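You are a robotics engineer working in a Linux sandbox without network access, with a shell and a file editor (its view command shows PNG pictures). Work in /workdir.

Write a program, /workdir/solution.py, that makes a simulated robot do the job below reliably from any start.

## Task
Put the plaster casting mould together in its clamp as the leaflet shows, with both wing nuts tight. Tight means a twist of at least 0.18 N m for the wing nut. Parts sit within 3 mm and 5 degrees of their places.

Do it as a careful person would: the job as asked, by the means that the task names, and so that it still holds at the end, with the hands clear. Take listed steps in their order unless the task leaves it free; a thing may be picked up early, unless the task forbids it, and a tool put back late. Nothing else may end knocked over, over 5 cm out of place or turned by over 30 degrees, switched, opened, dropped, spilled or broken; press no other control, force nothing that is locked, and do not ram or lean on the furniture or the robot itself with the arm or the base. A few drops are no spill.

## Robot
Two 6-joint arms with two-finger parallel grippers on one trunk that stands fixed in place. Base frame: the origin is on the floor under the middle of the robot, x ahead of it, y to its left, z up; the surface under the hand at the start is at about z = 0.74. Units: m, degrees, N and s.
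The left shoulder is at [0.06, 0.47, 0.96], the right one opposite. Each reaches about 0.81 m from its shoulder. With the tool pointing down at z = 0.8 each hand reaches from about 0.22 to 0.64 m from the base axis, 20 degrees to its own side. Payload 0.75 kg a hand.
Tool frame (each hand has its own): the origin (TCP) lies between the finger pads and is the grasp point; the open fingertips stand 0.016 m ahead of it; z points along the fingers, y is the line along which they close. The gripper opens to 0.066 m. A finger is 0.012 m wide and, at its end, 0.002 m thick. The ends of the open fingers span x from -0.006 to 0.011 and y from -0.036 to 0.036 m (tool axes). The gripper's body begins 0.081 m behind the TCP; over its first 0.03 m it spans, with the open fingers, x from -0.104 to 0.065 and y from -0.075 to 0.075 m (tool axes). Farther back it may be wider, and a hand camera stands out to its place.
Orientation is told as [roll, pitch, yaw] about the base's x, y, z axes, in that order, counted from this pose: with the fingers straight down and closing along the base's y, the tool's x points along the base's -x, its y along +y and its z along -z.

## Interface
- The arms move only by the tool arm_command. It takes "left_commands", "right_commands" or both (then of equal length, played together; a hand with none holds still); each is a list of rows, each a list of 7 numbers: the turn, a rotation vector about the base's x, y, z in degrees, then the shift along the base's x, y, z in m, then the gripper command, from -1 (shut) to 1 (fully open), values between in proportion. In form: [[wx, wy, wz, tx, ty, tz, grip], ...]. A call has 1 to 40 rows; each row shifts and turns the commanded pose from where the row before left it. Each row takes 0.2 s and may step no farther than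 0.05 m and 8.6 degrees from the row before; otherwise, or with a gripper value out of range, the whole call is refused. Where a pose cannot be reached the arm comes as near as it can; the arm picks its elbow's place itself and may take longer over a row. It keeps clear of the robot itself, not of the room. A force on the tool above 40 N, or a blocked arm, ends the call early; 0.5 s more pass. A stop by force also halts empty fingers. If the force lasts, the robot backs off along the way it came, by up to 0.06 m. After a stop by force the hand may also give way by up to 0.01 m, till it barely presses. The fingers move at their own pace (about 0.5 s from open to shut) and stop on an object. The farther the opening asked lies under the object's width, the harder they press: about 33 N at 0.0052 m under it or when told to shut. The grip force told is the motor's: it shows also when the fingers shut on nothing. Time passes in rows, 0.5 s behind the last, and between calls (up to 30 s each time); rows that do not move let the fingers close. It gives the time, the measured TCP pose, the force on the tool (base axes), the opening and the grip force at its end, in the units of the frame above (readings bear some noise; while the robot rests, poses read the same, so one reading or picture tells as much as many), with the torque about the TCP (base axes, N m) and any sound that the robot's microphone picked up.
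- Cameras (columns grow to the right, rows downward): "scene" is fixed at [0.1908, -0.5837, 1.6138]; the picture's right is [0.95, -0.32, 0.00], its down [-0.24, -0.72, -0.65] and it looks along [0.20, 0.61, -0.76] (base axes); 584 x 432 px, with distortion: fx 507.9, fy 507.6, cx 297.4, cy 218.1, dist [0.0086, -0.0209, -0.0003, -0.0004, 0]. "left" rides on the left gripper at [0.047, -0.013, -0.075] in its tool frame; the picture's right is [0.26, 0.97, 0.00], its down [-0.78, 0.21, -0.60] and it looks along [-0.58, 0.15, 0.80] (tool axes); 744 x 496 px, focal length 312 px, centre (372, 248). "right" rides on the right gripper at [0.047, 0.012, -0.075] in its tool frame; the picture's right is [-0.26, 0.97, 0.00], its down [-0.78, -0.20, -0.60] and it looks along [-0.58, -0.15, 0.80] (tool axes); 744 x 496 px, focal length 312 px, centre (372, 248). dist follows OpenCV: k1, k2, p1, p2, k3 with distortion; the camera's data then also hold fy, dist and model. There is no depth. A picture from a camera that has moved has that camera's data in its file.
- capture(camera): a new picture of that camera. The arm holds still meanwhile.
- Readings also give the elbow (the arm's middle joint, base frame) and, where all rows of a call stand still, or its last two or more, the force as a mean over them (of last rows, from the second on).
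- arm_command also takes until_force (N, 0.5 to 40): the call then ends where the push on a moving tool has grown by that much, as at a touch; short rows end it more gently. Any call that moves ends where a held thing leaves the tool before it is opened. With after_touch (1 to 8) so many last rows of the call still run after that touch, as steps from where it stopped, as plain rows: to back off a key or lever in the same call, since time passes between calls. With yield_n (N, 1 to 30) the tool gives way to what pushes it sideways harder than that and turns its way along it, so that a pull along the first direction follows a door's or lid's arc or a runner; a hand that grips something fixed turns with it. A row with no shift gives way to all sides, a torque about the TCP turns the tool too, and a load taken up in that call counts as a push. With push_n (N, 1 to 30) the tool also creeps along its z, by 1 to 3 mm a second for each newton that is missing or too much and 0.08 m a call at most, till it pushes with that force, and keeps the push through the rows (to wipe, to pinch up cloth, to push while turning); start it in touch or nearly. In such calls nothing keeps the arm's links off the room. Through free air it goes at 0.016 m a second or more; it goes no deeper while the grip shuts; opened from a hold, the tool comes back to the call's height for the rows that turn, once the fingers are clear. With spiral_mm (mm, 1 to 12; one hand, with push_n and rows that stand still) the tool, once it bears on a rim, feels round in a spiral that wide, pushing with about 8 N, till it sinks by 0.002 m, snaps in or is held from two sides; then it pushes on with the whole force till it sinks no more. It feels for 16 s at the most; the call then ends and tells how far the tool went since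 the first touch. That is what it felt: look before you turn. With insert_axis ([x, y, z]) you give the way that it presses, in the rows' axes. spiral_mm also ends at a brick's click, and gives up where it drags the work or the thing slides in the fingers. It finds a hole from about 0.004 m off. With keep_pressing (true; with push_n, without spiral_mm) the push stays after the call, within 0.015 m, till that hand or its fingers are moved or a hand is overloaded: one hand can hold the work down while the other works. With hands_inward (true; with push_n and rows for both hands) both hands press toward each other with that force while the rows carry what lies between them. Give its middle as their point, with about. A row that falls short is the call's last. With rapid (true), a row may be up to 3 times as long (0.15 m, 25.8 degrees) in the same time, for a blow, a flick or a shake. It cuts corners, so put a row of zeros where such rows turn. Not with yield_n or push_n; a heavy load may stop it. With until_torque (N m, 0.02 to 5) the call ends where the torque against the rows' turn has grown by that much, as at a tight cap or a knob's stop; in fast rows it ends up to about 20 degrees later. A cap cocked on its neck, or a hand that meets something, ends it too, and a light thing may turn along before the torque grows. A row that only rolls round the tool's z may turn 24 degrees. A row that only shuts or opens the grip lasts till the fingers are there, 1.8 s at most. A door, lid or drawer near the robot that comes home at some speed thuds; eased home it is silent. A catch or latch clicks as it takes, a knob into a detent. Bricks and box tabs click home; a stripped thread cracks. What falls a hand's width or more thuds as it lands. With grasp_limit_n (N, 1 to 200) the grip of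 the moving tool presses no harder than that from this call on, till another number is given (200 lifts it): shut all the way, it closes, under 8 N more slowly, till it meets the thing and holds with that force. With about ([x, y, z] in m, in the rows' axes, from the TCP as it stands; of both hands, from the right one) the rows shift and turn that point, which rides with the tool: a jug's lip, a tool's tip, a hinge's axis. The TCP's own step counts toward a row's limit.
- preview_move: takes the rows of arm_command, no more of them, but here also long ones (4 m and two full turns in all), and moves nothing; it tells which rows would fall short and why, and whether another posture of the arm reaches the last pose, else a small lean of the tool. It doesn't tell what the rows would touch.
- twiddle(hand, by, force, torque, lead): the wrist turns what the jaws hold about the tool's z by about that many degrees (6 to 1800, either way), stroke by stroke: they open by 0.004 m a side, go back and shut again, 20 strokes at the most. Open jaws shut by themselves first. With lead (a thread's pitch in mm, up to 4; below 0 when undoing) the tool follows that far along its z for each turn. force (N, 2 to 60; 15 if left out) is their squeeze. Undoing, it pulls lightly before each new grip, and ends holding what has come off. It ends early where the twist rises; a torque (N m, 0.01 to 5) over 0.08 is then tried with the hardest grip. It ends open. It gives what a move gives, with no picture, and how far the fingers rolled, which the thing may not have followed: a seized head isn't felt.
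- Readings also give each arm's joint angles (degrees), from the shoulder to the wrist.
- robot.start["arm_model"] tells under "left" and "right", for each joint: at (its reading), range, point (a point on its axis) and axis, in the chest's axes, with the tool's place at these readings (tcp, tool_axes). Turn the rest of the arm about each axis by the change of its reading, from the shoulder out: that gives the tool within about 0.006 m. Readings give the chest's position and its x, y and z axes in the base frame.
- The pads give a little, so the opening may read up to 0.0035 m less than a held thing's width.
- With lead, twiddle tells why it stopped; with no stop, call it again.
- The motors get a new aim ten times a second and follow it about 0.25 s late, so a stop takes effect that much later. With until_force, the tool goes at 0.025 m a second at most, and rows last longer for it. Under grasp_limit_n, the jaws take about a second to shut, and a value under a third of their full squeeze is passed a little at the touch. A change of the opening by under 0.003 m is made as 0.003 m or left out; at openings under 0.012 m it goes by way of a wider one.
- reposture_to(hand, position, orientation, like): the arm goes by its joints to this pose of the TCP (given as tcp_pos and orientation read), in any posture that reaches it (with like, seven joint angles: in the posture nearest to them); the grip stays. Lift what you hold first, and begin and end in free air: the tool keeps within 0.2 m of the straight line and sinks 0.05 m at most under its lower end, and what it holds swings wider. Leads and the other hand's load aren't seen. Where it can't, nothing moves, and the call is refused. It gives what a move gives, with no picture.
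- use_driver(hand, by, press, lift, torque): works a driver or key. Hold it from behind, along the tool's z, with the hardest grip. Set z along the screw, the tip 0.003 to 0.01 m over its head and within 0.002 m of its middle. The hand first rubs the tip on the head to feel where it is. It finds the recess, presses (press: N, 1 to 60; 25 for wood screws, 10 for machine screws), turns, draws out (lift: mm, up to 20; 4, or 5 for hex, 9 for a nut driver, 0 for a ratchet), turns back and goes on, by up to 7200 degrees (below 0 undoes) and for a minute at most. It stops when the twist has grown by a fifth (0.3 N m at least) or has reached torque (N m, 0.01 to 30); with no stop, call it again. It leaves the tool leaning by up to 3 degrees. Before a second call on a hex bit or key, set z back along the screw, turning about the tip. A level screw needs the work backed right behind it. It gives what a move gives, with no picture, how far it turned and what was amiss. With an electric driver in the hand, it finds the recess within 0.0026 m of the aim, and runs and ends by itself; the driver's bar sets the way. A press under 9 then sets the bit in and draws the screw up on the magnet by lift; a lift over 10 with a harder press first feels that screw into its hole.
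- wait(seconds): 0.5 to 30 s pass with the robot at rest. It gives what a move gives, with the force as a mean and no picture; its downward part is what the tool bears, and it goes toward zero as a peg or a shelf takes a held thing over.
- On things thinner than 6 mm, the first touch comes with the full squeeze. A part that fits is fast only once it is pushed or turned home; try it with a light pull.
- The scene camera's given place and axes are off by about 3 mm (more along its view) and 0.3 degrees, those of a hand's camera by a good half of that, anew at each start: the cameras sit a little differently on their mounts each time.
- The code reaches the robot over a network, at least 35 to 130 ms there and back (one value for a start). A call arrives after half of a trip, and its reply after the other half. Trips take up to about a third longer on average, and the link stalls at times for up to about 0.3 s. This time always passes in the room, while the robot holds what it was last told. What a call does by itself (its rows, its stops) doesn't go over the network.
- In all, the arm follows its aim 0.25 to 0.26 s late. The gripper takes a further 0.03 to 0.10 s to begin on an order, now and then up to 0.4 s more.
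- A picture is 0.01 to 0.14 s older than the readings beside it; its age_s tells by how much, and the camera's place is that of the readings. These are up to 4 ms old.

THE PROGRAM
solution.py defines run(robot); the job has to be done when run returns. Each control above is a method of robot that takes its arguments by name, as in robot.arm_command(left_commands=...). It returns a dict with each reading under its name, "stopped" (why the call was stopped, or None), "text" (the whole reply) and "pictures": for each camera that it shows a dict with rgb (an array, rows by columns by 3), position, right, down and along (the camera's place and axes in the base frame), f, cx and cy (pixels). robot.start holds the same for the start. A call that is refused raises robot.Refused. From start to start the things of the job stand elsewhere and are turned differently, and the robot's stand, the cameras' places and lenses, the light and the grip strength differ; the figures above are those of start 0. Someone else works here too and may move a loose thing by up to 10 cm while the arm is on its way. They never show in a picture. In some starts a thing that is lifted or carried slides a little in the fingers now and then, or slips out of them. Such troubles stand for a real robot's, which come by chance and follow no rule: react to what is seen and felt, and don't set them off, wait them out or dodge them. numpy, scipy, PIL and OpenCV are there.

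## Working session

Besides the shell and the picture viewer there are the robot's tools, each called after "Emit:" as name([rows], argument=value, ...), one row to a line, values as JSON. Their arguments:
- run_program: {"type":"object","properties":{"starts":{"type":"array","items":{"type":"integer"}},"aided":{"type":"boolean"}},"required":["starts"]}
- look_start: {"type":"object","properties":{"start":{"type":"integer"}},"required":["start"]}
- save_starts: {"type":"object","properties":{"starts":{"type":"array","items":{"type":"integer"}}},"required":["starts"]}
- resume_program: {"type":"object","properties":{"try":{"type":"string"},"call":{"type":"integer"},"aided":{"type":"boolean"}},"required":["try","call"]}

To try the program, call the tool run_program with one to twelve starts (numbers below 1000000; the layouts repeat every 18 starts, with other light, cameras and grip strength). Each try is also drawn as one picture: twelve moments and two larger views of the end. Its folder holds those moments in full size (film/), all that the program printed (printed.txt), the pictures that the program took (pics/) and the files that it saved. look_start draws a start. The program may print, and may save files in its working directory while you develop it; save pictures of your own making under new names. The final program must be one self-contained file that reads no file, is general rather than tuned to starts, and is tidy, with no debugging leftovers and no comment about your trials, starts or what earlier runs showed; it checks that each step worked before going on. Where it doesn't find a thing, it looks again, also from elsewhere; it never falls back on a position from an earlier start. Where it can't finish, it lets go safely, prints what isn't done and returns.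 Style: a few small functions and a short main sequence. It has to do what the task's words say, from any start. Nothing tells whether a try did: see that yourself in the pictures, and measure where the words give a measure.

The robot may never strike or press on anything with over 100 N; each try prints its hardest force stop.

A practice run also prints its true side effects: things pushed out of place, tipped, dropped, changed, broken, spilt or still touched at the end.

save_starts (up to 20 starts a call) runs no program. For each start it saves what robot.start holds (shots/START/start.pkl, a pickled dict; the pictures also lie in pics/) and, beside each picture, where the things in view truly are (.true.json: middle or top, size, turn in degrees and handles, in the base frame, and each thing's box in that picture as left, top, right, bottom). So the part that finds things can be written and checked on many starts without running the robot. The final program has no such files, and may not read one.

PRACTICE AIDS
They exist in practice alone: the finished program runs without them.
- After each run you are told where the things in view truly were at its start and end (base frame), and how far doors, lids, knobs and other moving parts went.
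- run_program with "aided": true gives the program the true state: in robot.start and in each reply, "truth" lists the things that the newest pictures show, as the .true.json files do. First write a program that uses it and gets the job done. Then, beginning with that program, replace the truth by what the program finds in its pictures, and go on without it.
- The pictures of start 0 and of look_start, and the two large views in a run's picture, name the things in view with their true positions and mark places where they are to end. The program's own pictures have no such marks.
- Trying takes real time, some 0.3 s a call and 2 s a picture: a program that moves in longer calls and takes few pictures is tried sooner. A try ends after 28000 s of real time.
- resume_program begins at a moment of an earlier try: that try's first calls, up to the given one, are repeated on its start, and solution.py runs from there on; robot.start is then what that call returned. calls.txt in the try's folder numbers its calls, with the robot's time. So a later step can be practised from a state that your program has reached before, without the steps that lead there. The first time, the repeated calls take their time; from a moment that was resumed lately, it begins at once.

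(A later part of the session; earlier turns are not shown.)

```bash
cd /workdir; cat src/p3_arm.py; cat src/p6_handle.py
```

```text
# ---------------------------------------------------------------- the arms

SHOULDER = {"left": np.array([60, 470, 220]), "right": np.array([60, -470, 220])}
SIGNS = {"left": np.array([-1, 1, 1, -1, 1, -1]), "right": np.ones(6)}
LINKS = [(0, 0, 0), (0, 0, 0), (60, 0, 300), (300, 0, 0), (0, 0, 0), (0, 0, 0)]
JOINT_AXES = "zyyxyx"
UPPER_ARM, FOREARM, HAND, REACH = np.hypot(60, 300), 300, 199.7, 603
LIMITS = np.array([(-120, -80, 20, -165, 12, -165), (120, 68, 165, 165, 120, 165)])
STOPS = np.array([(-175, -104, 18, -174, 5, -174), (175, 69.8, 177, 174, 125.5, 174)])
FRICTION, STIFFNESS = np.array([0.2, 0.6, 0.15, 0, 0, 0]), np.array([26, 85, 67, 11, 27, 3])
WIDEST, TIP = 66, np.array([3.4, 0, 16])
LEVEL = np.array([1, 1, 0.35])


def links(hand, q):
    """The frames of the six joints and of the tool."""
    frames = [shift(*SHOULDER[hand])]
    for link, axis, angle in zip(LINKS, JOINT_AXES, SIGNS[hand] * q - [0, 0, 90, 0, 0, 0]):
        frames.append(frames[-1] @ shift(*link) @ turn(axis, angle))
    return frames[1:] + [frames[-1] @ turn("y", 90) @ shift(z=HAND)]


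def wrist(hand, T):
    return T[..., :3, 3] - HAND * T[..., :3, 2] - SHOULDER[hand]


def joints(hand, T):
    """The joint angles for one tool pose or for many."""
    w = wrist(hand, T)
    d = np.minimum(norm(w, axis=-1), UPPER_ARM + FOREARM - 0.5)
    swing, rise = np.arctan2(w[..., 1], w[..., 0]), np.arctan2(w[..., 2], norm(w[..., :2], axis=-1))
    upper, lower = (np.arccos((a * a + d * d - b * b) / (2 * a * d)) for a, b in ((UPPER_ARM, FOREARM), (FOREARM, UPPER_ARM)))
    shoulder, pitch = np.arctan2(300, 60) - rise - upper, lower - rise
    x = np.stack([np.cos(swing) * np.cos(pitch), np.sin(swing) * np.cos(pitch), -np.sin(pitch)], -1)
    y = np.stack([-np.sin(swing), np.cos(swing), 0 * swing], -1)
    M = np.stack([x, y, np.cross(x, y)], -2) @ T[..., :3, :3]
    angles = [swing, shoulder, pitch + np.pi / 2 - shoulder, np.arctan2(M[..., 1, 2], -M[..., 2, 2]),
              np.arccos(M[..., 0, 2].clip(-1, 1)), np.arctan2(M[..., 0, 1], -M[..., 0, 0])]
    return SIGNS[hand] * np.degrees(np.stack(angles, -1))


def between(A, B, steps):
    """Poses along the straight way from A to B."""
    return [A @ twist(untwist(inv(A) @ B) * (k + 1) / steps) for k in range(steps)]


class Linkage(Frame):
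    """Where the joint readings put the tool; its states are the errors of those readings."""

    def __init__(self, belief, hand):
        super().__init__(belief)
        self.hand, self.q = hand, None
        belief.restart(self.i, np.array([1, 1, 2, 2, 2, 2.5]))

    def frames(self):
        return links(self.hand, self.q + self.belief.mean[self.i])

    def pose(self):
        return self.frames()[-1]

    def sway(self):
        sway = np.zeros((6, STATES))
        columns = [adjoint(T)[:, 3 + "xyz".index(axis)] for T, axis in zip(self.frames(), JOINT_AXES)]
        sway[:, self.i] = np.array(columns).T * SIGNS[self.hand]
        return sway


class Arm:
    """Moves one tool to true poses, making up for friction and for the errors of the readings."""

    def __init__(self, robot, belief, hand):
        self.robot, self.hand, self.load = robot, hand, None
        self.linkage = Linkage(belief, hand)
        self.tool = Frame(belief).put(np.eye(4), FIRM, self.linkage)
        self.fingers = Thing(belief, "fingers").put(np.eye(4), FIRM, self.tool)
        self.read(robot.start)
        self.mount = inv(links(hand, self.linkage.q)[-1]) @ camera_pose(robot.start["pictures"][hand])
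        self.camera = Frame(belief).put(self.mount, loose(1.8, 0.2), self.tool)
        self.command, self.heading, self.opening, self.in_step = self.linkage.q, np.zeros(6), WIDEST, False
        self.seen_at = np.zeros(6)

    def read(self, reply):
        T = shift(*(1000 * np.array(reply[self.hand + "_tcp_pos"]) - [0, 0, TABLE_HEIGHT]))
        roll, pitch, yaw = reply[self.hand + "_orientation"]
        self.linkage.q = joints(self.hand, T @ turn("z", yaw) @ turn("y", pitch) @ turn("x", roll) @ DOWN)
        self.width, self.reply = 1000 * reply[self.hand + "_gripper_width"], reply
        self.fingers.shape = fingers(round(self.width, 1))

    def aim(self, T):
        """The joint readings at which the tool truly is at T."""
        return joints(self.hand, T @ inv(self.tool.local())) - self.linkage.belief.mean[self.linkage.i]

    def true(self, q):
        return links(self.hand, q + self.linkage.belief.mean[self.linkage.i])[-1] @ self.tool.local()

    def reaches(self, T):
        q = self.aim(T)
        return (norm(wrist(self.hand, T), axis=-1) <= REACH + 0.5) & ((q > LIMITS[0]) & (q < LIMITS[1])).all(-1)

    def body(self, T, opening):
        """The hand at T and the forearm behind it, as shapes with their poses."""
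        return [(gripper(round(opening), self.hand), T), (FOREARM_SHAPE, links(self.hand, joints(self.hand, T))[2])]

    def viewpoint(self, point, distance, tilt, roll=0, swing=0):
        """The tool pose from which the camera sees a point, clear of the fingers."""
        return (shift(*point) @ turn("z", swing + bearing(point - SHOULDER[self.hand])) @ turn("y", -tilt)
                @ turn("z", roll) @ DOWN @ shift(*-carry(self.mount, distance * unit(np.array([0, -0.4, 1])))))

    def within_reach(self, T):
        """T, drawn level toward the shoulder as far as needed."""
        w = wrist(self.hand, T)
        excess = max(0, norm(w[:2]) - np.sqrt(max(0, (REACH - 2) ** 2 - w[2] ** 2)))
        return shift(*(-excess * unit(w[:2]))) @ T

    def rows(self, goal, pace):
        """Rows that take the command to the joint angles goal."""
        for count in range(1, 400):
            poses = [links(self.hand, q)[-1] for q in np.linspace(self.command, goal, count + 1)]
            steps = np.array([np.r_[untwist(B @ inv(A))[3:], (B - A)[:3, 3] / 1000] for A, B in zip(poses, poses[1:])])
            roll_only = np.allclose(goal[:5], self.command[:5])
            if (norm(steps[:, :3], axis=1).max() <= pace * (23 if roll_only else 8.4)
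                    and norm(steps[:, 3:], axis=1).max() <= pace * 0.048):
                break
        self.command = goal
        return [[*map(float, step), self.opening * 2 / WIDEST - 1] for step in steps]

    def lag(self):
        """The twist from the tool as it is read to the tool as it is commanded."""
        return untwist(inv(links(self.hand, self.linkage.q)[-1]) @ links(self.hand, self.command)[-1])

    def send(self, rows, **options):
        """Play rows; gives whether the arm got through them."""
        for k in range(0, len(rows), 40):
            self.read(self.robot.arm_command(**{self.hand + "_commands": rows[k:k + 40]}, **options))
            astray = k + 40 >= len(rows) and norm(self.lag() / loose(70, 12)) > 1
            dropped = self.load and self.width < 0.8
            if self.reply["stopped"] or "push_n" in options or astray or dropped:
                self.command, self.heading, self.in_step = self.linkage.q, np.zeros(6), False
                if dropped:
                    thing, self.load = self.load, None
                    thing.lose()
                    raise Trouble(f"the {thing.kind} has slipped out of the hand")
                return False
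        return True

    def follow(self, path, pace=0.8):
        """Pass through a list of joint readings; a joint that turns back first takes up its friction."""
        rows, at = [], self.linkage.q
        sag = self.command - at - FRICTION * self.heading
        for q, pace in zip(path, np.broadcast_to(pace, len(path))):
            self.heading = np.where(np.abs(q - at) > 0.08, np.sign(q - at), self.heading)
            rows += self.rows((q + sag + FRICTION * self.heading).clip(*STOPS), pace)
            at = q
        return self.send(rows)

    def slide(self, *goals):
        """Go straight from pose to pose; a push that the hand exerts is kept."""
        poses = [self.tool.pose(), *goals]
        return self.follow([self.aim(T) for A, B in zip(poses, goals) for T in between(A, B, int(1 + norm((B - A)[:3, 3]) // 8))])

    def miss(self, goal, points):
        """How far points of the tool are from where goal has them; height counts less."""
        return (carry(goal, points) - carry(self.tool.pose(), points)) * LEVEL

    def correct(self, goal, points):
        """One step toward goal; the wrist does the fine part."""
        step = self.aim(goal) - self.linkage.q
        step[:3] *= np.abs(step[:3]) > (0.25, 0.15, 0.4)
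        slope = lever(carry(self.tool.pose(), points)) @ self.linkage.sway()[:, self.linkage.i]
        slope = (slope * LEVEL[:, None]).reshape(-1, 6)
        left, own = self.miss(goal, points).ravel() - slope @ step, slope[:, 3:]
        step[3:] += np.linalg.solve(own.T @ own + 0.2 * len(points) * np.eye(3), own.T @ left).clip(-1.5, 1.5)
        self.follow([self.linkage.q + step * [1, 1, 1, 0.75, 0.75, 0.75]])

    def settle(self, goal, points, tolerance):
        """Go straight to a pose and correct till the points are in place; gives whether they came near."""
        sag = self.lag()
        self.slide(goal)
        for k in range(8):
            miss = norm(self.miss(goal, points), axis=1).max()
            blocked = self.reply["stopped"] or norm((self.lag() - sag) / loose(28, 6)) > 1
            if miss < tolerance * (1 + k / 10) or k == 7 or blocked:
                return miss < 2 * tolerance
            self.correct(goal, points)

    def press(self, T, force):
        """Go to a pose at which the fingertips touch something, and on till the soft joints give this force."""
        slope = lever(carry(T, TIP)) @ self.linkage.sway()[:, self.linkage.i]
        self.follow([self.aim(T) + force @ slope / STIFFNESS], 0.1)

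    def grip(self, opening):
        self.opening = float(opening)
        self.send(self.rows(self.command, 1) * 2)

    def synchronise(self, anyway=False):
        """In free air, make the robot's commanded pose known again; it jumps at a stop and creeps over many calls."""
        if anyway or not self.in_step:
            with suppress(self.robot.Refused):
                reply = self.robot.reposture_to(
                    hand=self.hand, position=self.reply[self.hand + "_tcp_pos"],
                    orientation=self.reply[self.hand + "_orientation"], like=self.reply[self.hand + "_joint angles"])
                self.command, self.heading, self.in_step = self.linkage.q, np.zeros(6), True
                self.read(reply)


# ---------------------------------------------------------------- picking and placing

COLLAR_Z = FOOT_FLOOR + SIDE_HEIGHT - RECESS
BAR_Z = BOARD_TOP + COLLAR_Z + COLLAR_HEIGHT
THREAD_Z = ROD_TOP - 7.2
Step = namedtuple("Step", "name kind pose rim outward wall leans", defaults=(0, 0, (0,)))
STEPS = [
    Step("foot", "foot", shift(z=BOARD_TOP), RECESS),
    Step("back side", "side", shift(z=FOOT_FLOOR) @ turn("z", -90), RECESS, 5, leans=range(0, 13, 3)),
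    Step("left side", "side", shift(z=FOOT_FLOOR), RECESS, 5, SIDE_HEIGHT),
    Step("right side", "side", shift(z=FOOT_FLOOR) @ turn("z", 180), RECESS, 5, SIDE_HEIGHT),
    Step("front side", "side", shift(z=FOOT_FLOOR) @ turn("z", 90), RECESS, 6, SIDE_HEIGHT),
    Step("collar", "collar", shift(z=COLLAR_Z), RECESS),
    Step("bar", "bar", shift(z=BAR_Z), ROD_TOP - BAR_Z),
    Step("left wing nut", "nut", shift(0, ROD_Y, THREAD_Z), ROD_TOP - THREAD_Z),
    Step("right wing nut", "nut", shift(0, -ROD_Y, THREAD_Z), ROD_TOP - THREAD_Z),
]
MOULD = Shape(square(56, 56, BOARD_TOP, BAR_Z, PLASTER), box(-25, 25, -103, 103, BAR_Z, BAR_Z + BAR_HEIGHT), step=5)
FINGERTIPS = TIP + [[0, 10, 0], [0, -10, 0]]


def seats(cell, step):
    """The poses in which a part may go into its place. The sides and the collar go by the foot."""
    base = cell.foot if step.kind in ("side", "collar") else cell.clamp
    heel = shift(*SHAPES[step.kind].sole[0])
    return [Target(step.pose @ turn("z", yaw) @ heel @ turn("x", lean) @ inv(heel), lean / 2, step, base)
            for yaw in range(0, 360, 15 if step.kind == "nut" else SYMMETRY[step.kind]) for lean in step.leans]


def seated(cell, step):
    """The part that is in a step's place, if any."""
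    return next((thing for thing in cell.parts if thing.seat is step), None)


def undone(cell):
    return [step for step in STEPS if not seated(cell, step)]


def spots_for(cell, thing):
    """Free spots on the table, rated for the next step that needs such a part."""
    return free_spots(cell, thing, seats(cell, next(step for step in undone(cell) if step.kind == thing.kind)))


def offsets(thing, pose):
    """How far the corners of a part's sole lie from where they would be at a pose."""
    return carry(thing.pose(), thing.shape.sole) - carry(pose, thing.shape.sole)


def check_hold(cell, arm, watched=False, poses=()):
    """See how the part lies in the hand, with the other hand's camera too if it watches; it may have slid or turned."""
    thing = arm.load
    fingertips = inv(thing.local()) @ shift(*TIP)
    thing.drift(SLIP / 2, fingertips)
    views = [cell.look(eye) for eye in [arm] + [cell.other(arm)] * watched]
    tool, obstacles = arm.tool.pose(), cell.obstacles() + TABLE_AND_TRUNK
    up = tool[2, :3]
    moves = [np.r_[-way * up, 0, 0, 0] for way in (0, -5, 5, 10)] + [
        np.r_[0, 0, 0, angle * axis] for angle in (-7, 7) for axis in (up, np.eye(3)[1])]
    for _ in range(3):
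        rivals = [shift(*TIP) @ twist(move) @ shift(*-TIP) @ thing.local() for move in moves] + list(poses)
        rivals = [T for T in rivals if all(clearance(thing.shape, tool @ T, *obstacle) > -4 for obstacle in obstacles)]
        if not measure_from(views, thing, rivals, 2 * SLIP, fingertips):
            break


def close_in(cell, arm, thing, tool):
    """Bring the open fingers round a part, to a pose in its frame; gives whether they got there."""
    thing.origin = thing.pose()
    cell.park(but=arm)
    cell.travel(arm, arm.within_reach(thing.origin @ tool @ shift(z=-BACK_OFF)))
    for back, tolerance in ((22, 2.5), (0, 1.5)):
        cell.look(arm)
        if thing.lost or norm(offsets(thing, thing.origin), axis=1).max() > 15:
            raise Trouble(f"the {thing.kind} is not where it was")
        if not arm.settle(arm.within_reach(thing.pose() @ tool @ shift(z=-back)), FINGERTIPS, tolerance):
            return False
    return True


def back_off(arm):
    arm.slide(arm.within_reach(arm.tool.pose() @ shift(z=-BACK_OFF)))


def pick(cell, move):
    """Take a part and lift it; if it isn't held as it should be, let it go again where it stood."""
    arm, thing, grasp = move.arm, move.thing, move.grasp
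    arm.opening = grasp.opening
    if close_in(cell, arm, thing, grasp.pose):
        arm.grip(0)
    if not arm.opening and abs(arm.width - grasp.width) <= 7 and arm.width > 0.8:
        down = arm.tool.pose()
        arm.load = thing.put(inv(down) @ thing.pose(), loose(2, 2), arm.tool)
        arm.slide(arm.within_reach(shift(z=25) @ down))
        check_hold(cell, arm, poses=[] if grasp.firm else [inv(grasp.skewed(share)) for share in (0.5, 0)])
        if thing.score > 0.35 and norm(carry(thing.local() @ grasp.pose, TIP) - TIP) < 10:
            return
        arm.slide(down)
        arm.load = None
        thing.lay(thing.origin, 4, 4)
    arm.grip(grasp.opening)
    back_off(arm)
    cell.look(arm)
    raise Trouble(f"the fingers did not get a good hold of the {thing.kind}")


def pass_neighbours(cell, arm, target):
    """Lower the held side past the tops of its neighbours, from well outside its place."""
    thing = arm.load
    for _ in range(3):
        check_hold(cell, arm, watched=True)
        high, low = (arm.within_reach(T @ inv(thing.local())) for T in (target.entrance(), target.above()))
        arm.settle(high, carry(thing.local(), thing.shape.sole), 4)
        hovering = arm.command
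        arm.slide(low)
        if offsets(thing, target.above())[:, 2].mean() < 20:
            return
        arm.send(arm.rows(hovering, 0.3))
    raise Trouble("the side catches on its neighbour")


def insert(cell, arm, target):
    """Bring the held part down into its place, unless it has turned in the hand so that this is out of reach.

    A side is drawn in against the foot's boss, which centres it. The bar and the nuts may feel for the rods.
    """
    thing, rim, outward = arm.load, target.rim, target.outward
    entered = rim - 2.5

    def tool(height, outward=0):
        return target.pose(height, outward) @ inv(thing.local())

    def height():
        check_hold(cell, arm, watched=bool(target.step))
        return offsets(thing, target.pose())[:, 2].mean()

    def aside():
        return norm(offsets(thing, target.pose())[:, :2].mean(0)) > 3 + outward / 2

    for attempt in range(5):
        for lift, tolerance in ((9, 2.5), (5, 1.1 if target.step and not outward else 2)):
            height()
            if target.step and not arm.reaches(tool(rim + lift, outward)):
                return False
            arm.settle(tool(rim + lift, outward), carry(thing.local(), thing.shape.sole), tolerance)
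        hovering = arm.command
        arm.slide(tool(rim + 2, outward), tool(rim + 1, -outward / 2), tool(rim - 5, -outward / 2))
        if not target.step:
            return True
        now = height()
        if now > max(1.5, rim - 6):
            circle = [turn("z", a) @ [2.5, 0, -2 - a / 60, 0] for a in range(0, 361, 45)]
            arm.slide(tool(now + 2), *[shift(*v[:3]) @ tool(now, -outward / 4) for v in circle], tool(now - 8))
            now = height()
        if now > entered and attempt and thing.kind in ("bar", "nut") and not aside():
            arm.send(arm.rows(arm.command, 1) * 2, push_n=5, spiral_mm=4, insert_axis=[0, 0, -1])
            now = height()
        if 2.5 < now < entered and not aside():
            arm.slide(tool(-5))
            now = height()
        if abs(now) < min(entered, 4.5) and not aside():
            return True
        arm.send(arm.rows(hovering, 0.3))
        arm.slide(shift(z=8) @ arm.tool.pose())
        arm.synchronise()
    raise Trouble(f"the {thing.kind} does not go into its place")


def take_as_seated(thing, target):
    thing.put(target.local if thing.kind == "nut" else target.step.pose, PLAY[thing.kind], target.base)
    thing.seat, thing.lost, thing.fell = target.step, False, False


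def confirm(cell, thing, views=()):
    """Look from new viewpoints till it is clear that a part is in its seat. Close by, it counts as loose; else as lost."""
    seat, nut = thing.anchor, thing.kind == "nut"
    nearby = [shift(z=z) @ seat @ turn("z", yaw) for z in (0, 3, 6) for yaw in range(0, 1 + 165 * nut, 15)]
    corners = thing.shape.sole * (not nut)
    further = ([cell.look_at(arm, thing.middle(), 230, roll, 10)] for roll, arm in product((0, 70), cell.arms))
    for views in chain([views], further):
        views = [view for view in views if view and agreement(view, thing) is not None]
        if not views:
            continue
        if min(agreement(view, thing) for view in views) >= 0.7:
            return
        measure_from(views, thing, nearby, loose(2.5, 3))
        moved = norm(carry(thing.local(), corners) - carry(seat, corners), axis=1).max() > 3.5 + 2.5 * nut
        if moved and thing.score >= TRUSTED and min(agreement(view, thing) or 0 for view in views) > 0.4:
            thing.put(thing.pose(), loose(1, 1)).seat = None
            return
        thing.put(seat, PLAY[thing.kind], thing.parent)
        if not moved and thing.score >= TRUSTED:
            return
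    thing.lose()


def check_seat(cell, arm, thing):
    """See with both cameras that a part has stayed in its seat and has knocked no side out."""
    def unseen(part):
        return max((score for score in (agreement(view, part) for view in views) if score is not None), default=1) < 0.3

    views = [cell.look(eye) for eye in (arm, cell.other(arm))]
    doubtful = [part for part in cell.parts if part.seat and part is not thing and part.kind == thing.kind == "side" and unseen(part)]
    confirm(cell, thing, views)
    for part in doubtful:
        confirm(cell, part)


def recover(cell, things):
    """Find those of the parts that are lost. One that fell right above the next free place may have dropped into it."""
    for thing in things:
        if thing.fell and thing.kind == undone(cell)[0].kind:
            target = seats(cell, undone(cell)[0])[0]
            if thing.anchor is None or norm(offsets(thing, target.pose())[:, :2].mean(0)) < 50:
                take_as_seated(thing, target)
                confirm(cell, thing)
    cell.find(things)


def place(cell, arm, target):
    """Put the held part down at a target, draw back and see where it is."""
    thing, step = arm.load, target.step
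    entrance, above, down = (T @ inv(thing.local()) for T in (target.entrance(), target.above(), target.pose()))
    cell.travel(arm, arm.within_reach(entrance))
    if step:
        cell.watch(arm, thing, target.pose(), [entrance, above, down, down @ shift(z=-BACK_OFF)])
    if target.wall:
        pass_neighbours(cell, arm, target)
    if not insert(cell, arm, target):
        return
    arm.load = None
    arm.grip(target.opening(arm.width))
    if step:
        take_as_seated(thing, target)
        back_off(arm)
        check_seat(cell, arm, thing)
    else:
        thing.lay(upright(thing.pose()), 2, 2).regrasps += 1
        back_off(arm)
        cell.look(arm)


def target_for_load(cell, arm, targets):
    """The best target for the way that a part really lies in the hand, if any."""
    for cell.margin in (4, 2, 0, -3):
        target = best_target(cell, arm, arm.load, inv(arm.load.local()), arm.width, targets)[1]
        if target:
            return target
    return None


def set_down(cell):
    """Put whatever is held on a free spot of the table, or else back where it came from."""
    for arm in cell.arms:
        if arm.load:
            place(cell, arm, target_for_load(cell, arm, spots_for(cell, arm.load)) or Target(arm.load.origin, 0))


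def carry_out(cell, move):
    """Pick a part and put it at one of the move's targets, or else on the table."""
    try:
        pick(cell, move)
        for _ in range(4):
            target = move.arm.load and target_for_load(cell, move.arm, move.targets)
            if target:
                place(cell, move.arm, target)
        if move.arm.load:
            raise Trouble(f"the {move.thing.kind} has turned too far in the hand")
    except Trouble as trouble:
        print(f"Trying again, since {trouble}.")
        discourage(move)
        with suppress(Trouble):
            set_down(cell)
    recover(cell, [thing for thing in cell.parts if thing is move.thing or thing.fell and thing.anchor is not None])


def hemmed_in(cell, thing):
    """Whether the finished mould would make a part much harder to take."""
    cell.margin = 5
    now, cell.reserved = access(cell, thing), [(MOULD, cell.clamp.pose())]
    later, cell.reserved = access(cell, thing), []
    return later > now + 2 * REGRASP


def fetch_early(cell):
    """Bring out the parts that the finished mould would hem in."""
    for thing, _ in product(cell.parts[1:], range(3)):
        if not thing.lost and hemmed_in(cell, thing):
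            move = best_move(cell, thing, spots_for(cell, thing))
            if move.cost < DEAD_END:
                carry_out(cell, move)


def assemble(cell):
    """Work through the leaflet, always at the first step that isn't done."""
    tries = Counter()
    while undone(cell):
        step = undone(cell)[0]
        tries[step.name] += 1
        if tries[step.name] > 18:
            raise Trouble(f"the {step.name} could not be put in place")
        parts = [thing for thing in cell.parts if thing.kind == step.kind and not thing.seat]
        if all(thing.lost for thing in parts):
            recover(cell, parts)
            if seated(cell, step):
                continue
        found = [thing for thing in parts if not thing.lost]
        standing = [thing for thing in found if not tipped(thing.pose())]
        move = standing and plan(cell, standing, seats(cell, step))
        if move:
            carry_out(cell, move)
        elif not any(rescue(cell, thing) for thing in sorted(found, key=standing.__contains__)):
            raise Trouble(f"the {step.kind} " + ("is out of reach" if found else "was not found"))
```

```bash
cd /workdir; cat src/p2_vision.py
```

```text
# ---------------------------------------------------------------- what is known, and how well

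STATES = 120
FIRM = np.zeros(6)


def tipped(T):
    return T[2, 2] < 0.5


def flat(spread, angle):
    return np.array([spread, spread, 0, 0, 0, angle])


def loose(spread, angle):
    return np.repeat([spread, angle], 3)


class Belief:
    """One Gaussian over the errors of all frames."""

    def __init__(self):
        self.mean, self.cov, self.used = np.zeros(STATES), np.zeros((STATES, STATES)), 0

    def claim(self):
        self.used += 6
        return slice(self.used - 6, self.used)

    def restart(self, i, doubt):
        self.mean[i] = self.cov[i] = self.cov[:, i] = 0
        self.cov[i, i] = np.diag(np.square(doubt))


class Frame:
    """An uncertain pose, relative to a parent frame or to the table."""

    def __init__(self, belief):
        self.belief, self.i, self.anchor, self.parent = belief, belief.claim(), None, None

    def put(self, pose, doubt, parent=None):
        self.anchor, self.parent = pose, parent
        self.belief.restart(self.i, doubt)
        return self

    def drift(self, doubt, about=np.eye(4)):
        root = adjoint(about) * doubt
        self.belief.cov[self.i, self.i] += root @ root.T

    def rattle(self, play, kept=0.85):
        """Forget a share of what was learnt about a frame that has only so much play."""
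        self.belief.mean[self.i] *= kept
        self.belief.cov[self.i] *= kept
        self.belief.cov[:, self.i] *= kept
        self.drift(play * np.sqrt(1 - kept ** 2))

    def local(self):
        return self.anchor @ twist(self.belief.mean[self.i])

    def pose(self):
        return self.parent.pose() @ self.local() if self.parent else self.local()

    def sway(self):
        """The frame's twist for a change of each state."""
        sway = self.parent.sway() if self.parent else np.zeros((6, STATES))
        sway[:, self.i] += adjoint(self.pose())
        return sway


class Thing(Frame):
    def __init__(self, belief, kind):
        super().__init__(belief)
        self.kind, self.shape = kind, SHAPES.get(kind)
        self.lost, self.fell, self.score, self.seat, self.origin = True, False, None, None, None
        self.failures, self.regrasps = Counter(), 0

    def middle(self):
        return carry(self.pose(), self.shape.centre)

    def nudge(self, spread, angle, perched=False):
        """It may have slid and turned. A tipped nut may lie askew, and so may a part that is perched on another."""
        T = self.pose()
        rise, slope = (9, 10) if perched else (0.1 * angle, angle) if self.kind == "nut" and tipped(T) else (0, 0)
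        self.drift(np.array([spread, spread, rise, slope, slope, angle]), inv(T) @ shift(*self.middle()))
        return self

    def lay(self, T, *doubt):
        return self.put(T, FIRM).nudge(*doubt)

    def lose(self):
        """It has fallen: it is somewhere below, and may have tipped over."""
        self.lay(shift(*(self.middle() - self.shape.centre)[:2]), 20, 20)
        self.lost, self.fell, self.score, self.seat = True, True, None, None


# ---------------------------------------------------------------- pictures

def ramp(x, middle, width):
    return np.clip((x - middle) / width + 0.5, 0, 1)


def classify(rgb):
    """For each pixel, how much it looks like each material; the table sets the white balance."""
    log = np.log(cv2.GaussianBlur(rgb, (0, 0), 0.6) + 8)
    red, blue, light = log[..., 0] - log[..., 1], log[..., 2] - log[..., 1], log[..., 1]
    table = (red + blue < -0.14) & (red < -0.04) & (light > 3.9)
    usual = [np.median(c[table]) for c in (red, blue, light)] if table.mean() > 0.01 else (-0.14, -0.12, 5.0)
    red, blue, light = red - usual[0], blue - usual[1], light - usual[2]
    lit, green = ramp(light, -0.95, 0.4), 1 - ramp(red, 0.07, 0.07)
    wood = ramp(red - blue, 0.26, 0.16) * ramp(red, 0.12, 0.08)
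    teak = np.maximum(ramp(red + 0.35 * blue, 0.33, 0.1), ramp(-light, 0.75, 0.3) * ramp(red - blue, 0.55, 0.2))
    grey = (1 - wood) * (1 - green)
    steel = (1 - wood) * np.maximum((1 - green) * ramp(light, -0.3, 0.3), ramp(light, 0.3, 0.2))
    shade = 1 - ramp(light, -0.3, 0.3)
    return np.dstack([green * lit, grey * ramp(light, -0.5, 0.4), wood * (1 - teak) * lit,
                      wood * teak * ramp(light, -1.6, 0.4), steel, shade, (1 - lit) * (1 - wood),
                      np.full_like(lit, 0.5)]).astype(np.float32)


def camera_pose(picture):
    u, _, v = np.linalg.svd(np.array([picture["right"], picture["down"], picture["along"]]).T)
    T = shift(*(1000 * np.array(picture["position"]) - [0, 0, TABLE_HEIGHT]))
    T[:3, :3] = u @ v
    return T


def sample(image, pixels):
    pixels = pixels.astype(np.float32)
    return cv2.remap(image, pixels[..., 0], pixels[..., 1], cv2.INTER_LINEAR, borderMode=cv2.BORDER_REPLICATE)


def cast(bodies, origin, rays):
    """What each ray meets first: its distance, normal, material and body."""
    n = len(rays)
    depth = -origin[2] / np.minimum(rays[:, 2], -0.05)
    normal, who = np.tile([0.0, 0.0, 1.0], (n, 1)), np.full(n, -1)
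    stuff = np.where(np.abs(origin[0] + rays[:, 0] * depth - 600) < 380, TABLE, ROOM)
    for k, (shape, T) in enumerate(bodies):
        start, local = carry(inv(T), origin), rays @ T[:3, :3]
        near = np.flatnonzero(norm(np.cross(shape.centre - start, local), axis=1) < shape.radius)
        for block in (b for b in shape.blocks if len(near) and b.stuff is not None):
            enter, leave, facing, _ = block.span(start, local[near])
            hit = (0 < enter) & (enter < np.minimum(leave, depth[near]))
            i, enter, leave, facing = near[hit], enter[hit], leave[hit], facing[hit]
            spans = [hole.span(start, local[i], 0.02) for hole in block.holes]
            for into, out, _, wall in spans + spans[-2::-1]:
                through = (into <= enter) & (enter < out)
                enter[through], facing[through] = out[through], -wall[through]
            hit = enter < np.minimum(leave, depth[i])
            i = i[hit]
            depth[i], normal[i], stuff[i], who[i] = enter[hit], facing[hit] @ T[:3, :3].T, block.stuff, k
    stuff[(stuff == SHADE) & (normal[:, 2] > 0.7)] = STEEL
    return depth, normal, stuff, who


class View:
    """A picture with its camera and the things that may show in it."""

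    def __init__(self, picture, camera, things):
        self.camera, self.things, self.leads = camera, things, []
        self.rgb = picture["rgb"].astype(np.float32)
        self.stuff = stuff = classify(self.rgb)
        self.blurred = lru_cache(5)(lambda blur: cv2.GaussianBlur(stuff, (0, 0), blur / 2.5))
        self.size = np.array(self.rgb.shape[1::-1])
        self.focal = np.array([picture["f"], picture.get("fy", picture["f"])])
        self.centre, self.dist = np.array([picture["cx"], picture["cy"]]), picture.get("dist", np.zeros(5))

    def known(self):
        return [thing for thing in self.things if thing.anchor is not None]

    def bodies(self):
        return [(thing.shape, thing.pose()) for thing in self.known()]

    def project(self, points):
        local = carry(inv(self.camera.pose()), points)
        xy = local[..., :2] / np.maximum(local[..., 2:], 1)
        r2 = np.minimum((xy * xy).sum(-1, keepdims=True), 1.5)
        return self.centre + self.focal * xy * (1 + self.dist[0] * r2 + self.dist[1] * r2 * r2)

    def rays(self, pixels):
        return unit(np.c_[(pixels - self.centre) / self.focal, np.ones(len(pixels))]) @ self.camera.pose()[:3, :3].T

    def contains(self, pixels):
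        return ((pixels > 3) & (pixels < self.size - 4)).all(-1)

    def at(self, pixels):
        x, y = np.moveaxis(np.clip(pixels.round().astype(int), 0, self.size - 1), -1, 0)
        return y, x


class Outline:
    """The edges of a thing that a view should show, with the materials on either side."""

    def __init__(self, view, thing, most=400):
        T, eye = thing.pose(), view.camera.pose()[:3, 3]
        edges = thing.shape.edges
        local = edges[:, :3] - carry(inv(T), eye)
        edges = edges[(edges[:, 6:9] * local).sum(1) * (edges[:, 9:] * local).sum(1) <= 0]
        edges = edges[view.contains(view.project(carry(T, edges[:, :3])))]
        stride = 1 + len(edges) // (3 * most)
        edges = edges[::stride]
        points, along = carry(T, edges[:, :3]), edges[:, 3:6] @ T[:3, :3].T
        distance, rays = norm(points - eye, axis=1), unit(points - eye)
        across, pixel = unit(np.cross(along, rays)), 1 / view.focal[0]
        beside = unit(rays + np.stack([-across, across]) * pixel)
        met = cast(view.bodies(), eye, beside.reshape(-1, 3))
        depth, normal, stuff, who = (m.reshape(2, len(points), *m.shape[1:]) for m in met)
        off = ((eye + beside * depth[..., None] - points) * normal).sum(-1)
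        slack, curved = 2 + 6 * pixel * distance, edges[:, 6:].any(1)
        on = (np.abs(off) < 0.1 + (0.3 + 3 * curved) * pixel * distance) & (np.abs(depth - distance) < slack * (1 + 2 * curved))
        crease = on.all(0) & (((normal[1] - normal[0]) * across).sum(1) < 0)
        step = ((normal[0] * normal[1]).sum(1) < 0.85) | (np.abs(depth[0] - depth[1]) > 2 + slack)
        shows = ((on & (who == view.known().index(thing))).any(0) & (on | (depth > distance)).all(0)
                 & ((stuff[0] != stuff[1]) | (step & ~crease & (stuff[0] != BLACK))))
        self.view, self.thing, self.points, self.sides = view, thing, points[shows], stuff[:, shows]
        self.lengths = stride * thing.shape.step * norm(np.cross(along, rays), axis=1)[shows]
        self.rise = (normal[1, :, 2] - normal[0, :, 2])[shows]
        self.pixels = view.project(self.points)
        self.motion = np.stack([view.project(self.points + e / 100) - self.pixels for e in np.eye(3)], -1) * 100
        tangent, outward = (np.einsum("nij,nj->ni", self.motion, v[shows]) for v in (along, across))
        self.normals = unit(outward - unit(tangent) * (unit(tangent) * outward).sum(1, keepdims=True))
        self.contour = (self.sides[0] != self.sides[1]) & (self.sides != ROOM).all(0)

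    def jacobian(self):
        return self.motion @ lever(self.points) @ (self.thing.sway() - self.view.camera.sway())

    def match(self, reach):
        """How far along its normal each edge really lies, and how sure that is."""
        if not len(self.points):
            return np.zeros(0), np.zeros(0)
        t = np.arange(-2 * int(2.5 * reach + 4), 2 * int(2.5 * reach + 4) + 1) / 2
        line = self.pixels[:, None] + self.normals[:, None] * t[:, None]
        tangent = (self.normals[:, ::-1] * [1, -1])[:, None]
        colour = sum(sample(self.view.rgb, line + s * tangent) for s in (-1.2, 0, 1.2)) / 3
        change = np.roll(colour, -2, 1) - np.roll(colour, 2, 1)
        strength, stuff, k = norm(change, axis=2) / 1.73, sample(self.view.stuff, line), np.arange(len(line))
        sure = strength ** 2 / (strength ** 2 + 64) * (strength + 30) / (strength + 60)
        for side, roll in zip(self.sides, (4, -4)):
            black = stuff[..., BLACK] * ~np.isin(side, (BLACK, SHADE))[:, None]
            sure *= np.roll((0.05 + stuff[k, :, side]) * (1 - 0.9 * black), roll, 1)
        shaded = (self.sides[0] == self.sides[1]) & (np.abs(self.rise) > 0.5) & (self.thing.kind != "side")
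        shaded_wrongly = shaded[:, None] & (change.sum(2) * self.rise[:, None] < 0)
        peak = (strength >= np.roll(strength, 1, 1)) & (strength > np.roll(strength, -1, 1)) & (np.abs(t) < t[-1] - 2)
        sure *= peak * np.where(shaded_wrongly, 0.1, 1)
        j = (sure * np.exp(-0.5 * (t / reach) ** 2)).argmax(1).clip(1, len(t) - 2)
        a, b, c = (strength[k, j + d] for d in (-1, 0, 1))
        return t[j] + np.clip(0.25 * (a - c) / np.minimum(a - 2 * b + c, -1e-6), -0.5, 0.5), sure[k, j]

    def contrast(self, moves, blur):
        """For each trial move of the pixels, how well the contour parts the right materials."""
        stuff = self.view.blurred(blur)
        (a, b), normals = self.sides[:, self.contour], self.normals[self.contour]
        pixels = (self.pixels + moves)[:, self.contour]
        before, behind = self.view.at(pixels - blur * normals), self.view.at(pixels + blur * normals)
        right, wrong = (stuff[(*before, i)] * stuff[(*behind, j)] for i, j in ((a, b), (b, a)))
        return (right - wrong).sum(1) / (len(a) + 10)


def lock_on(view, thing, cov):
    """Move the states, within the doubt cov, till the thing's contour lies on its picture."""
    random, belief = np.random.default_rng(0), thing.belief
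    values, vectors = np.linalg.eigh(cov)
    root = vectors * np.sqrt(np.maximum(values, 0))
    for _ in range(8):
        outline = Outline(view, thing, 100)
        if outline.contour.sum() < 10:
            return
        jacobian = outline.jacobian()
        spread = np.sqrt(np.square(np.einsum("ni,nij->nj", outline.normals, jacobian) @ root).sum(1).mean())
        if spread < 1.5:
            return
        trials = random.normal(size=(1000, STATES)) @ root.T
        moves = (trials @ jacobian.reshape(-1, STATES).T).reshape(len(trials), -1, 2)
        best = np.argsort(-outline.contrast(moves, int(np.clip(spread / 2, 1, 12))))[:10]
        belief.mean += trials[best].mean(0)
        root = root * 0.55


def refine(view, thing, mean, cov, reaches=(4, 3, 2, 1.5, 1.2)):
    """Fit the states to the thing's edges and to what was believed before; gives the doubt that is left."""
    for reach in reaches:
        outline = Outline(view, thing)
        offset, sure = outline.match(reach)
        weight = sure * (sure > 0.1) / (1 + (offset / (0.6 * reach)) ** 2) ** 2
        weight *= 4 / max(1, weight.sum() / 50)
        slope = np.einsum("ni,nij->nj", outline.normals, outline.jacobian())
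        left = np.linalg.solve(np.eye(STATES) + cov @ slope.T @ (slope * weight[:, None]), cov)
        thing.belief.mean = mean + left @ slope.T @ (weight * (offset + slope @ (thing.belief.mean - mean)))
    return (left + left.T) / 2


def mismatch(view, thing, outline):
    """The share of a thing's picture that shows bare table, or plaster where the table should show through a hole."""
    T, eye = thing.pose(), view.camera.pose()[:3, 3]
    pixels = np.random.default_rng(0).uniform(outline.pixels.min(0), outline.pixels.max(0), (800, 2))
    rays, seen = view.rays(pixels), view.stuff[view.at(pixels)]
    _, _, expected, who = cast(view.bodies(), eye, rays)
    enter, leave, _, _ = thing.shape.blocks[0].span(carry(inv(T), eye), rays @ T[:3, :3])
    inside = (who == view.known().index(thing)) & (expected != SHADE) & (expected != STEEL)
    return (seen[inside, TABLE].sum() + seen[(enter < leave) & (expected == TABLE), PLASTER].sum()) / (inside.sum() + 20)


def borne_out(view, thing):
    """A thing's outline, how well the picture shows each of its edges, and which of them no hand hides."""
    outline = Outline(view, thing)
    dark = np.array([view.stuff[(*view.at(outline.pixels + s * outline.normals), BLACK)] > 0.5 for s in (-3, 3)])
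    offset, sure = outline.match(1.5)
    tolerance = 1 + 0.5 * view.focal[0] / norm(thing.middle() - view.camera.pose()[:3, 3])
    return outline, ramp(sure, 0.15, 0.2) * (np.abs(offset) < tolerance), ~dark.all(0) & ~(dark & (outline.sides == TABLE)).any(0)


def agreement(view, thing, share=0.25, inner=False):
    """From 0 to 1, how well the picture bears out a thing's contour or its inner edges; None if too little shows."""
    outline, shown, clear = borne_out(view, thing)
    for counts in [clear & (outline.contour != inner)] + [clear] * (thing.parent is not None):
        if counts.sum() >= 15 and outline.lengths[counts].sum() >= share * 4 * thing.shape.radius:
            return shown[counts].mean() * np.clip(1.12 - 3 * mismatch(view, thing, outline), 0, 1)
    return None


def evidence(view, thing):
    """The length of a thing's edges that a picture shows, less what speaks against them; it ranks rival poses."""
    outline, shown, clear = borne_out(view, thing)
    if not clear.any():
        return 0
    return outline.lengths[clear] @ (shown[clear] - 0.35) - 10 * thing.shape.radius * mismatch(view, thing, outline)


TRUSTED = 0.5


def fit(view, thing):
    """Move the states so that a thing fits its picture; gives the doubt that would be left."""
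    mean, cov = thing.belief.mean.copy(), thing.belief.cov
    lock_on(view, thing, cov)
    return refine(view, thing, mean, cov)


def measure(view, thing):
    """Learn from a thing's edges, unless they disagree with the picture; gives the agreement."""
    belief = thing.belief
    if agreement(view, thing, share=0.1) is None:
        return None
    mean = belief.mean.copy()
    left = fit(view, thing)
    score = agreement(view, thing)
    if (score or 0) >= TRUSTED:
        belief.cov = left
    else:
        belief.mean = mean
    return score


def measure_from(views, thing, poses, doubt, about=np.eye(4)):
    """Fit a thing afresh from several poses in its parent's frame; gives whether a clearly better fit was found and kept."""
    belief = thing.belief
    mean, cov, now = belief.mean, belief.cov, sum(evidence(view, thing) for view in views)
    fits = [(now + 0.1 * abs(now) + 0.15 * thing.shape.radius, thing.anchor, mean, cov)]
    for T in poses:
        belief.mean, belief.cov = mean.copy(), cov.copy()
        thing.put(T, FIRM, thing.parent).drift(doubt, about)
        for view in views:
            belief.cov = fit(view, thing)
        fits.append((sum(evidence(view, thing) for view in views), thing.anchor, belief.mean, belief.cov))
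    _, thing.anchor, belief.mean, belief.cov = max(fits, key=lambda f: f[0])
    thing.score = max(agreement(view, thing) or 0 for view in views)
    return belief.mean is not mean


WORK_AREA = np.array([(220, -700), (820, 750)])
SYMMETRY = {"clamp": 180, "leaflet": 360, "foot": 90, "side": 360, "collar": 90, "bar": 180, "nut": 180}
NEEDED = {"clamp": 0.55, "leaflet": 0.55, "foot": 0.75, "side": 0.75, "collar": 0.62, "bar": 0.75, "nut": 0.75}
INNER_SLACK = {"foot": 0.15, "collar": 0.45}  # Only their inner edges tell these two apart.
FALLEN = {"side": [shift(z=44.8) @ turn("x", -90), shift(z=-15.5) @ turn("x", 95.1),
                   turn("y", 45) @ turn("x", 90), turn("y", -45) @ turn("x", 90)],
          "nut": [shift(z=11.8) @ turn("y", 120), shift(z=9.4) @ turn("y", 100.7)]}
Lead = namedtuple("Lead", "score kind place")


def unexplained(view, shape, height, perched):
    """Spots at a height where a shape's material shows and no known thing does, with their areas."""
    eye, stuff = view.camera.pose()[:3, 3], shape.blocks[0].stuff
    shows = view.stuff[..., stuff] > 0.5
    if shape is SHAPES["nut"] and not perched:
        _, blobs, stats, _ = cv2.connectedComponentsWithStats(shows.astype(np.uint8))
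        shows &= stats[blobs, cv2.CC_STAT_AREA] < (50 * view.focal[0] / eye[2]) ** 2
    pixels = 2 * np.argwhere(shows[::2, ::2])[:, ::-1]
    rays = view.rays(pixels)
    distance = (height - eye[2]) / np.minimum(rays[:, 2], -0.01)
    spots, areas = eye[:2] + rays[:, :2] * distance[:, None], (2 * distance / view.focal[0]) ** 2
    keep = np.flatnonzero(((spots > WORK_AREA[0]) & (spots < WORK_AREA[1])).all(1))
    _, _, expected, who = cast(view.bodies(), eye, rays[keep])
    keep = keep[(who < 0) | perched & (expected != stuff) & (expected != BLACK)]
    return spots[keep], areas[keep]


def support(view, shape, T):
    """How far a shape at T is from the nearest thing that could bear it."""
    return min(clearance(shape, T, t.shape, t.pose()) for t in view.known() if t.kind not in ("fingers", "leaflet"))


def guesses(view, thing, rest, perched):
    """Likely poses of a thing that rests in a certain way, the best first."""
    shape, eye, centre = thing.shape, view.camera.pose()[:3, 3], carry(rest, thing.shape.centre)
    cell = np.clip(1.2 * shape.radius, 40, 100)
    spots, areas = unexplained(view, shape, centre[2], perched)
    cells, index = np.unique(spots // cell, axis=0, return_inverse=True)
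    middles = (cells[np.bincount(index.ravel(), areas, len(cells)) > 0.04 * cell ** 2] + 0.5) * cell
    middles = [m for m in middles if not perched or support(view, shape, shift(*m - centre[:2]) @ rest) < 25]
    steps = np.linspace(-0.6 * cell, 0.6 * cell, 25)
    grid = np.array([(x, y, 0) for x in steps for y in steps])
    yaws = range(0, 360 if tipped(rest) else SYMMETRY[thing.kind], 10)
    yaws = range(-18, 19, 3) if thing.kind in ("clamp", "leaflet") else yaws
    found = []
    for middle, yaw in product(middles, yaws):
        blur = int(np.clip(0.06 * cell * view.focal[0] / norm(np.r_[middle, 0] - eye), 1, 12))
        T = shift(*middle) @ turn("z", yaw) @ shift(*-centre[:2]) @ rest
        outline = Outline(view, thing.put(T, FIRM), 60)
        scores = outline.contrast(np.einsum("nij,gj->gni", outline.motion, grid), blur)
        found.append((scores.max(), shift(*grid[scores.argmax()]) @ T))
    thing.anchor, kept = None, []
    for score, T in sorted(found, key=lambda f: -f[0]):
        if score > 0.2 and sum(norm(carry(T, shape.centre) - carry(K, shape.centre)) < cell / 3 for K in kept) < 3:
            kept.append(T)
    return kept[:12 if perched else 24]


def try_pose(view, thing, T, perched):
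    """Fit a thing alone, from a guess; gives how well it agrees, and its pose. Its edges have to pin it down."""
    belief = thing.belief
    for _ in range(1 + perched):
        T = thing.lay(T, 0.1 * thing.shape.radius, 6, perched).pose()
        own = np.zeros((STATES, STATES))
        own[thing.i, thing.i] = belief.cov[thing.i, thing.i]
        mean = belief.mean.copy()
        lock_on(view, thing, own if perched else own / 4)
        left = refine(view, thing, mean, own, (3, 2, 1.2))
        pinned = np.trace(np.linalg.pinv(own[thing.i, thing.i], 1e-8) @ left[thing.i, thing.i]) < 0.7
        score, T = pinned * (agreement(view, thing, share=0.5) or 0), thing.pose()
    if thing.kind in INNER_SLACK:
        score = min(score, (agreement(view, thing, inner=True) or 0) + INNER_SLACK[thing.kind])
    thing.anchor = None
    return score, T


def possible(view, shape, T, perched):
    """Whether a shape can be at T: within the work area, in no other thing, and if it is perched, on one."""
    centre = carry(T, shape.centre)
    if perched and (support(view, shape, T) > 6 or carry(T, shape.points)[:, 2].min() < -6):
        return False
    return (shape is SHAPES["leaflet"] or centre[0] < WORK_AREA[1, 0]) and all(
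        clearance(shape, T, other, at) > -3 - 4 * perched and norm(centre - carry(at, other.centre)) > 10 + 8 * (other is shape)
        for other, at in view.bodies())


def ledges(view):
    """The heights at which a fallen part may be perched: low on the clamp or on another part, or on top of the mould."""
    tops = {round(carry(t.pose(), t.shape.points)[:, 2].max()) for t in view.known() if t.seat and t.kind != "nut"}
    return [12] + [top for top in sorted(tops) if top > max(tops) - 20 and top + 1 not in tops]


def search(view, things):
    """Find lost things of one kind, and note near misses as leads. Those that stay lost keep the place where they were.

    A fallen part may have tipped over or be perched; only a close look can confirm that.
    """
    if not things:
        return
    first, before = things[0], [(t, None if t.anchor is None else t.pose()) for t in things]
    fell, eye = any(thing.fell for thing in things), view.camera.pose()[:3, 3]
    for thing in things:
        thing.put(None, FIRM)
    for perched in [False] + [True] * bool(fell and view.camera.parent):
        rests = [shift(z=z) @ rest for z in (ledges(view) if perched else [0]) * bool(before)
                 for rest in [np.eye(4)] + FALLEN.get(first.kind, []) * fell]
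        spare = before[0][0] if before else first
        fits = [try_pose(view, spare, T, perched) for rest in rests for T in guesses(view, spare, rest, perched)]
        for score, T in sorted(fits, key=lambda f: -f[0]):
            if before and possible(view, first.shape, T, perched):
                place = carry(T, first.shape.centre)
                if score <= NEEDED[first.kind] or (tipped(T) or perched) and norm(place - eye) > 400:
                    view.leads.append(Lead(score, first.kind, place))
                    continue
                before.sort(key=lambda b: 150 if b[1] is None else norm((b[1] - T)[:3, 3]))
                thing = before.pop(0)[0].lay(T, 20, 4, perched)
                thing.lost = thing.fell = False
                thing.score = score if first.kind == "leaflet" else measure(view, thing)
    for thing, T in before:
        if T is not None:
            thing.lay(T, 6, 4)
```

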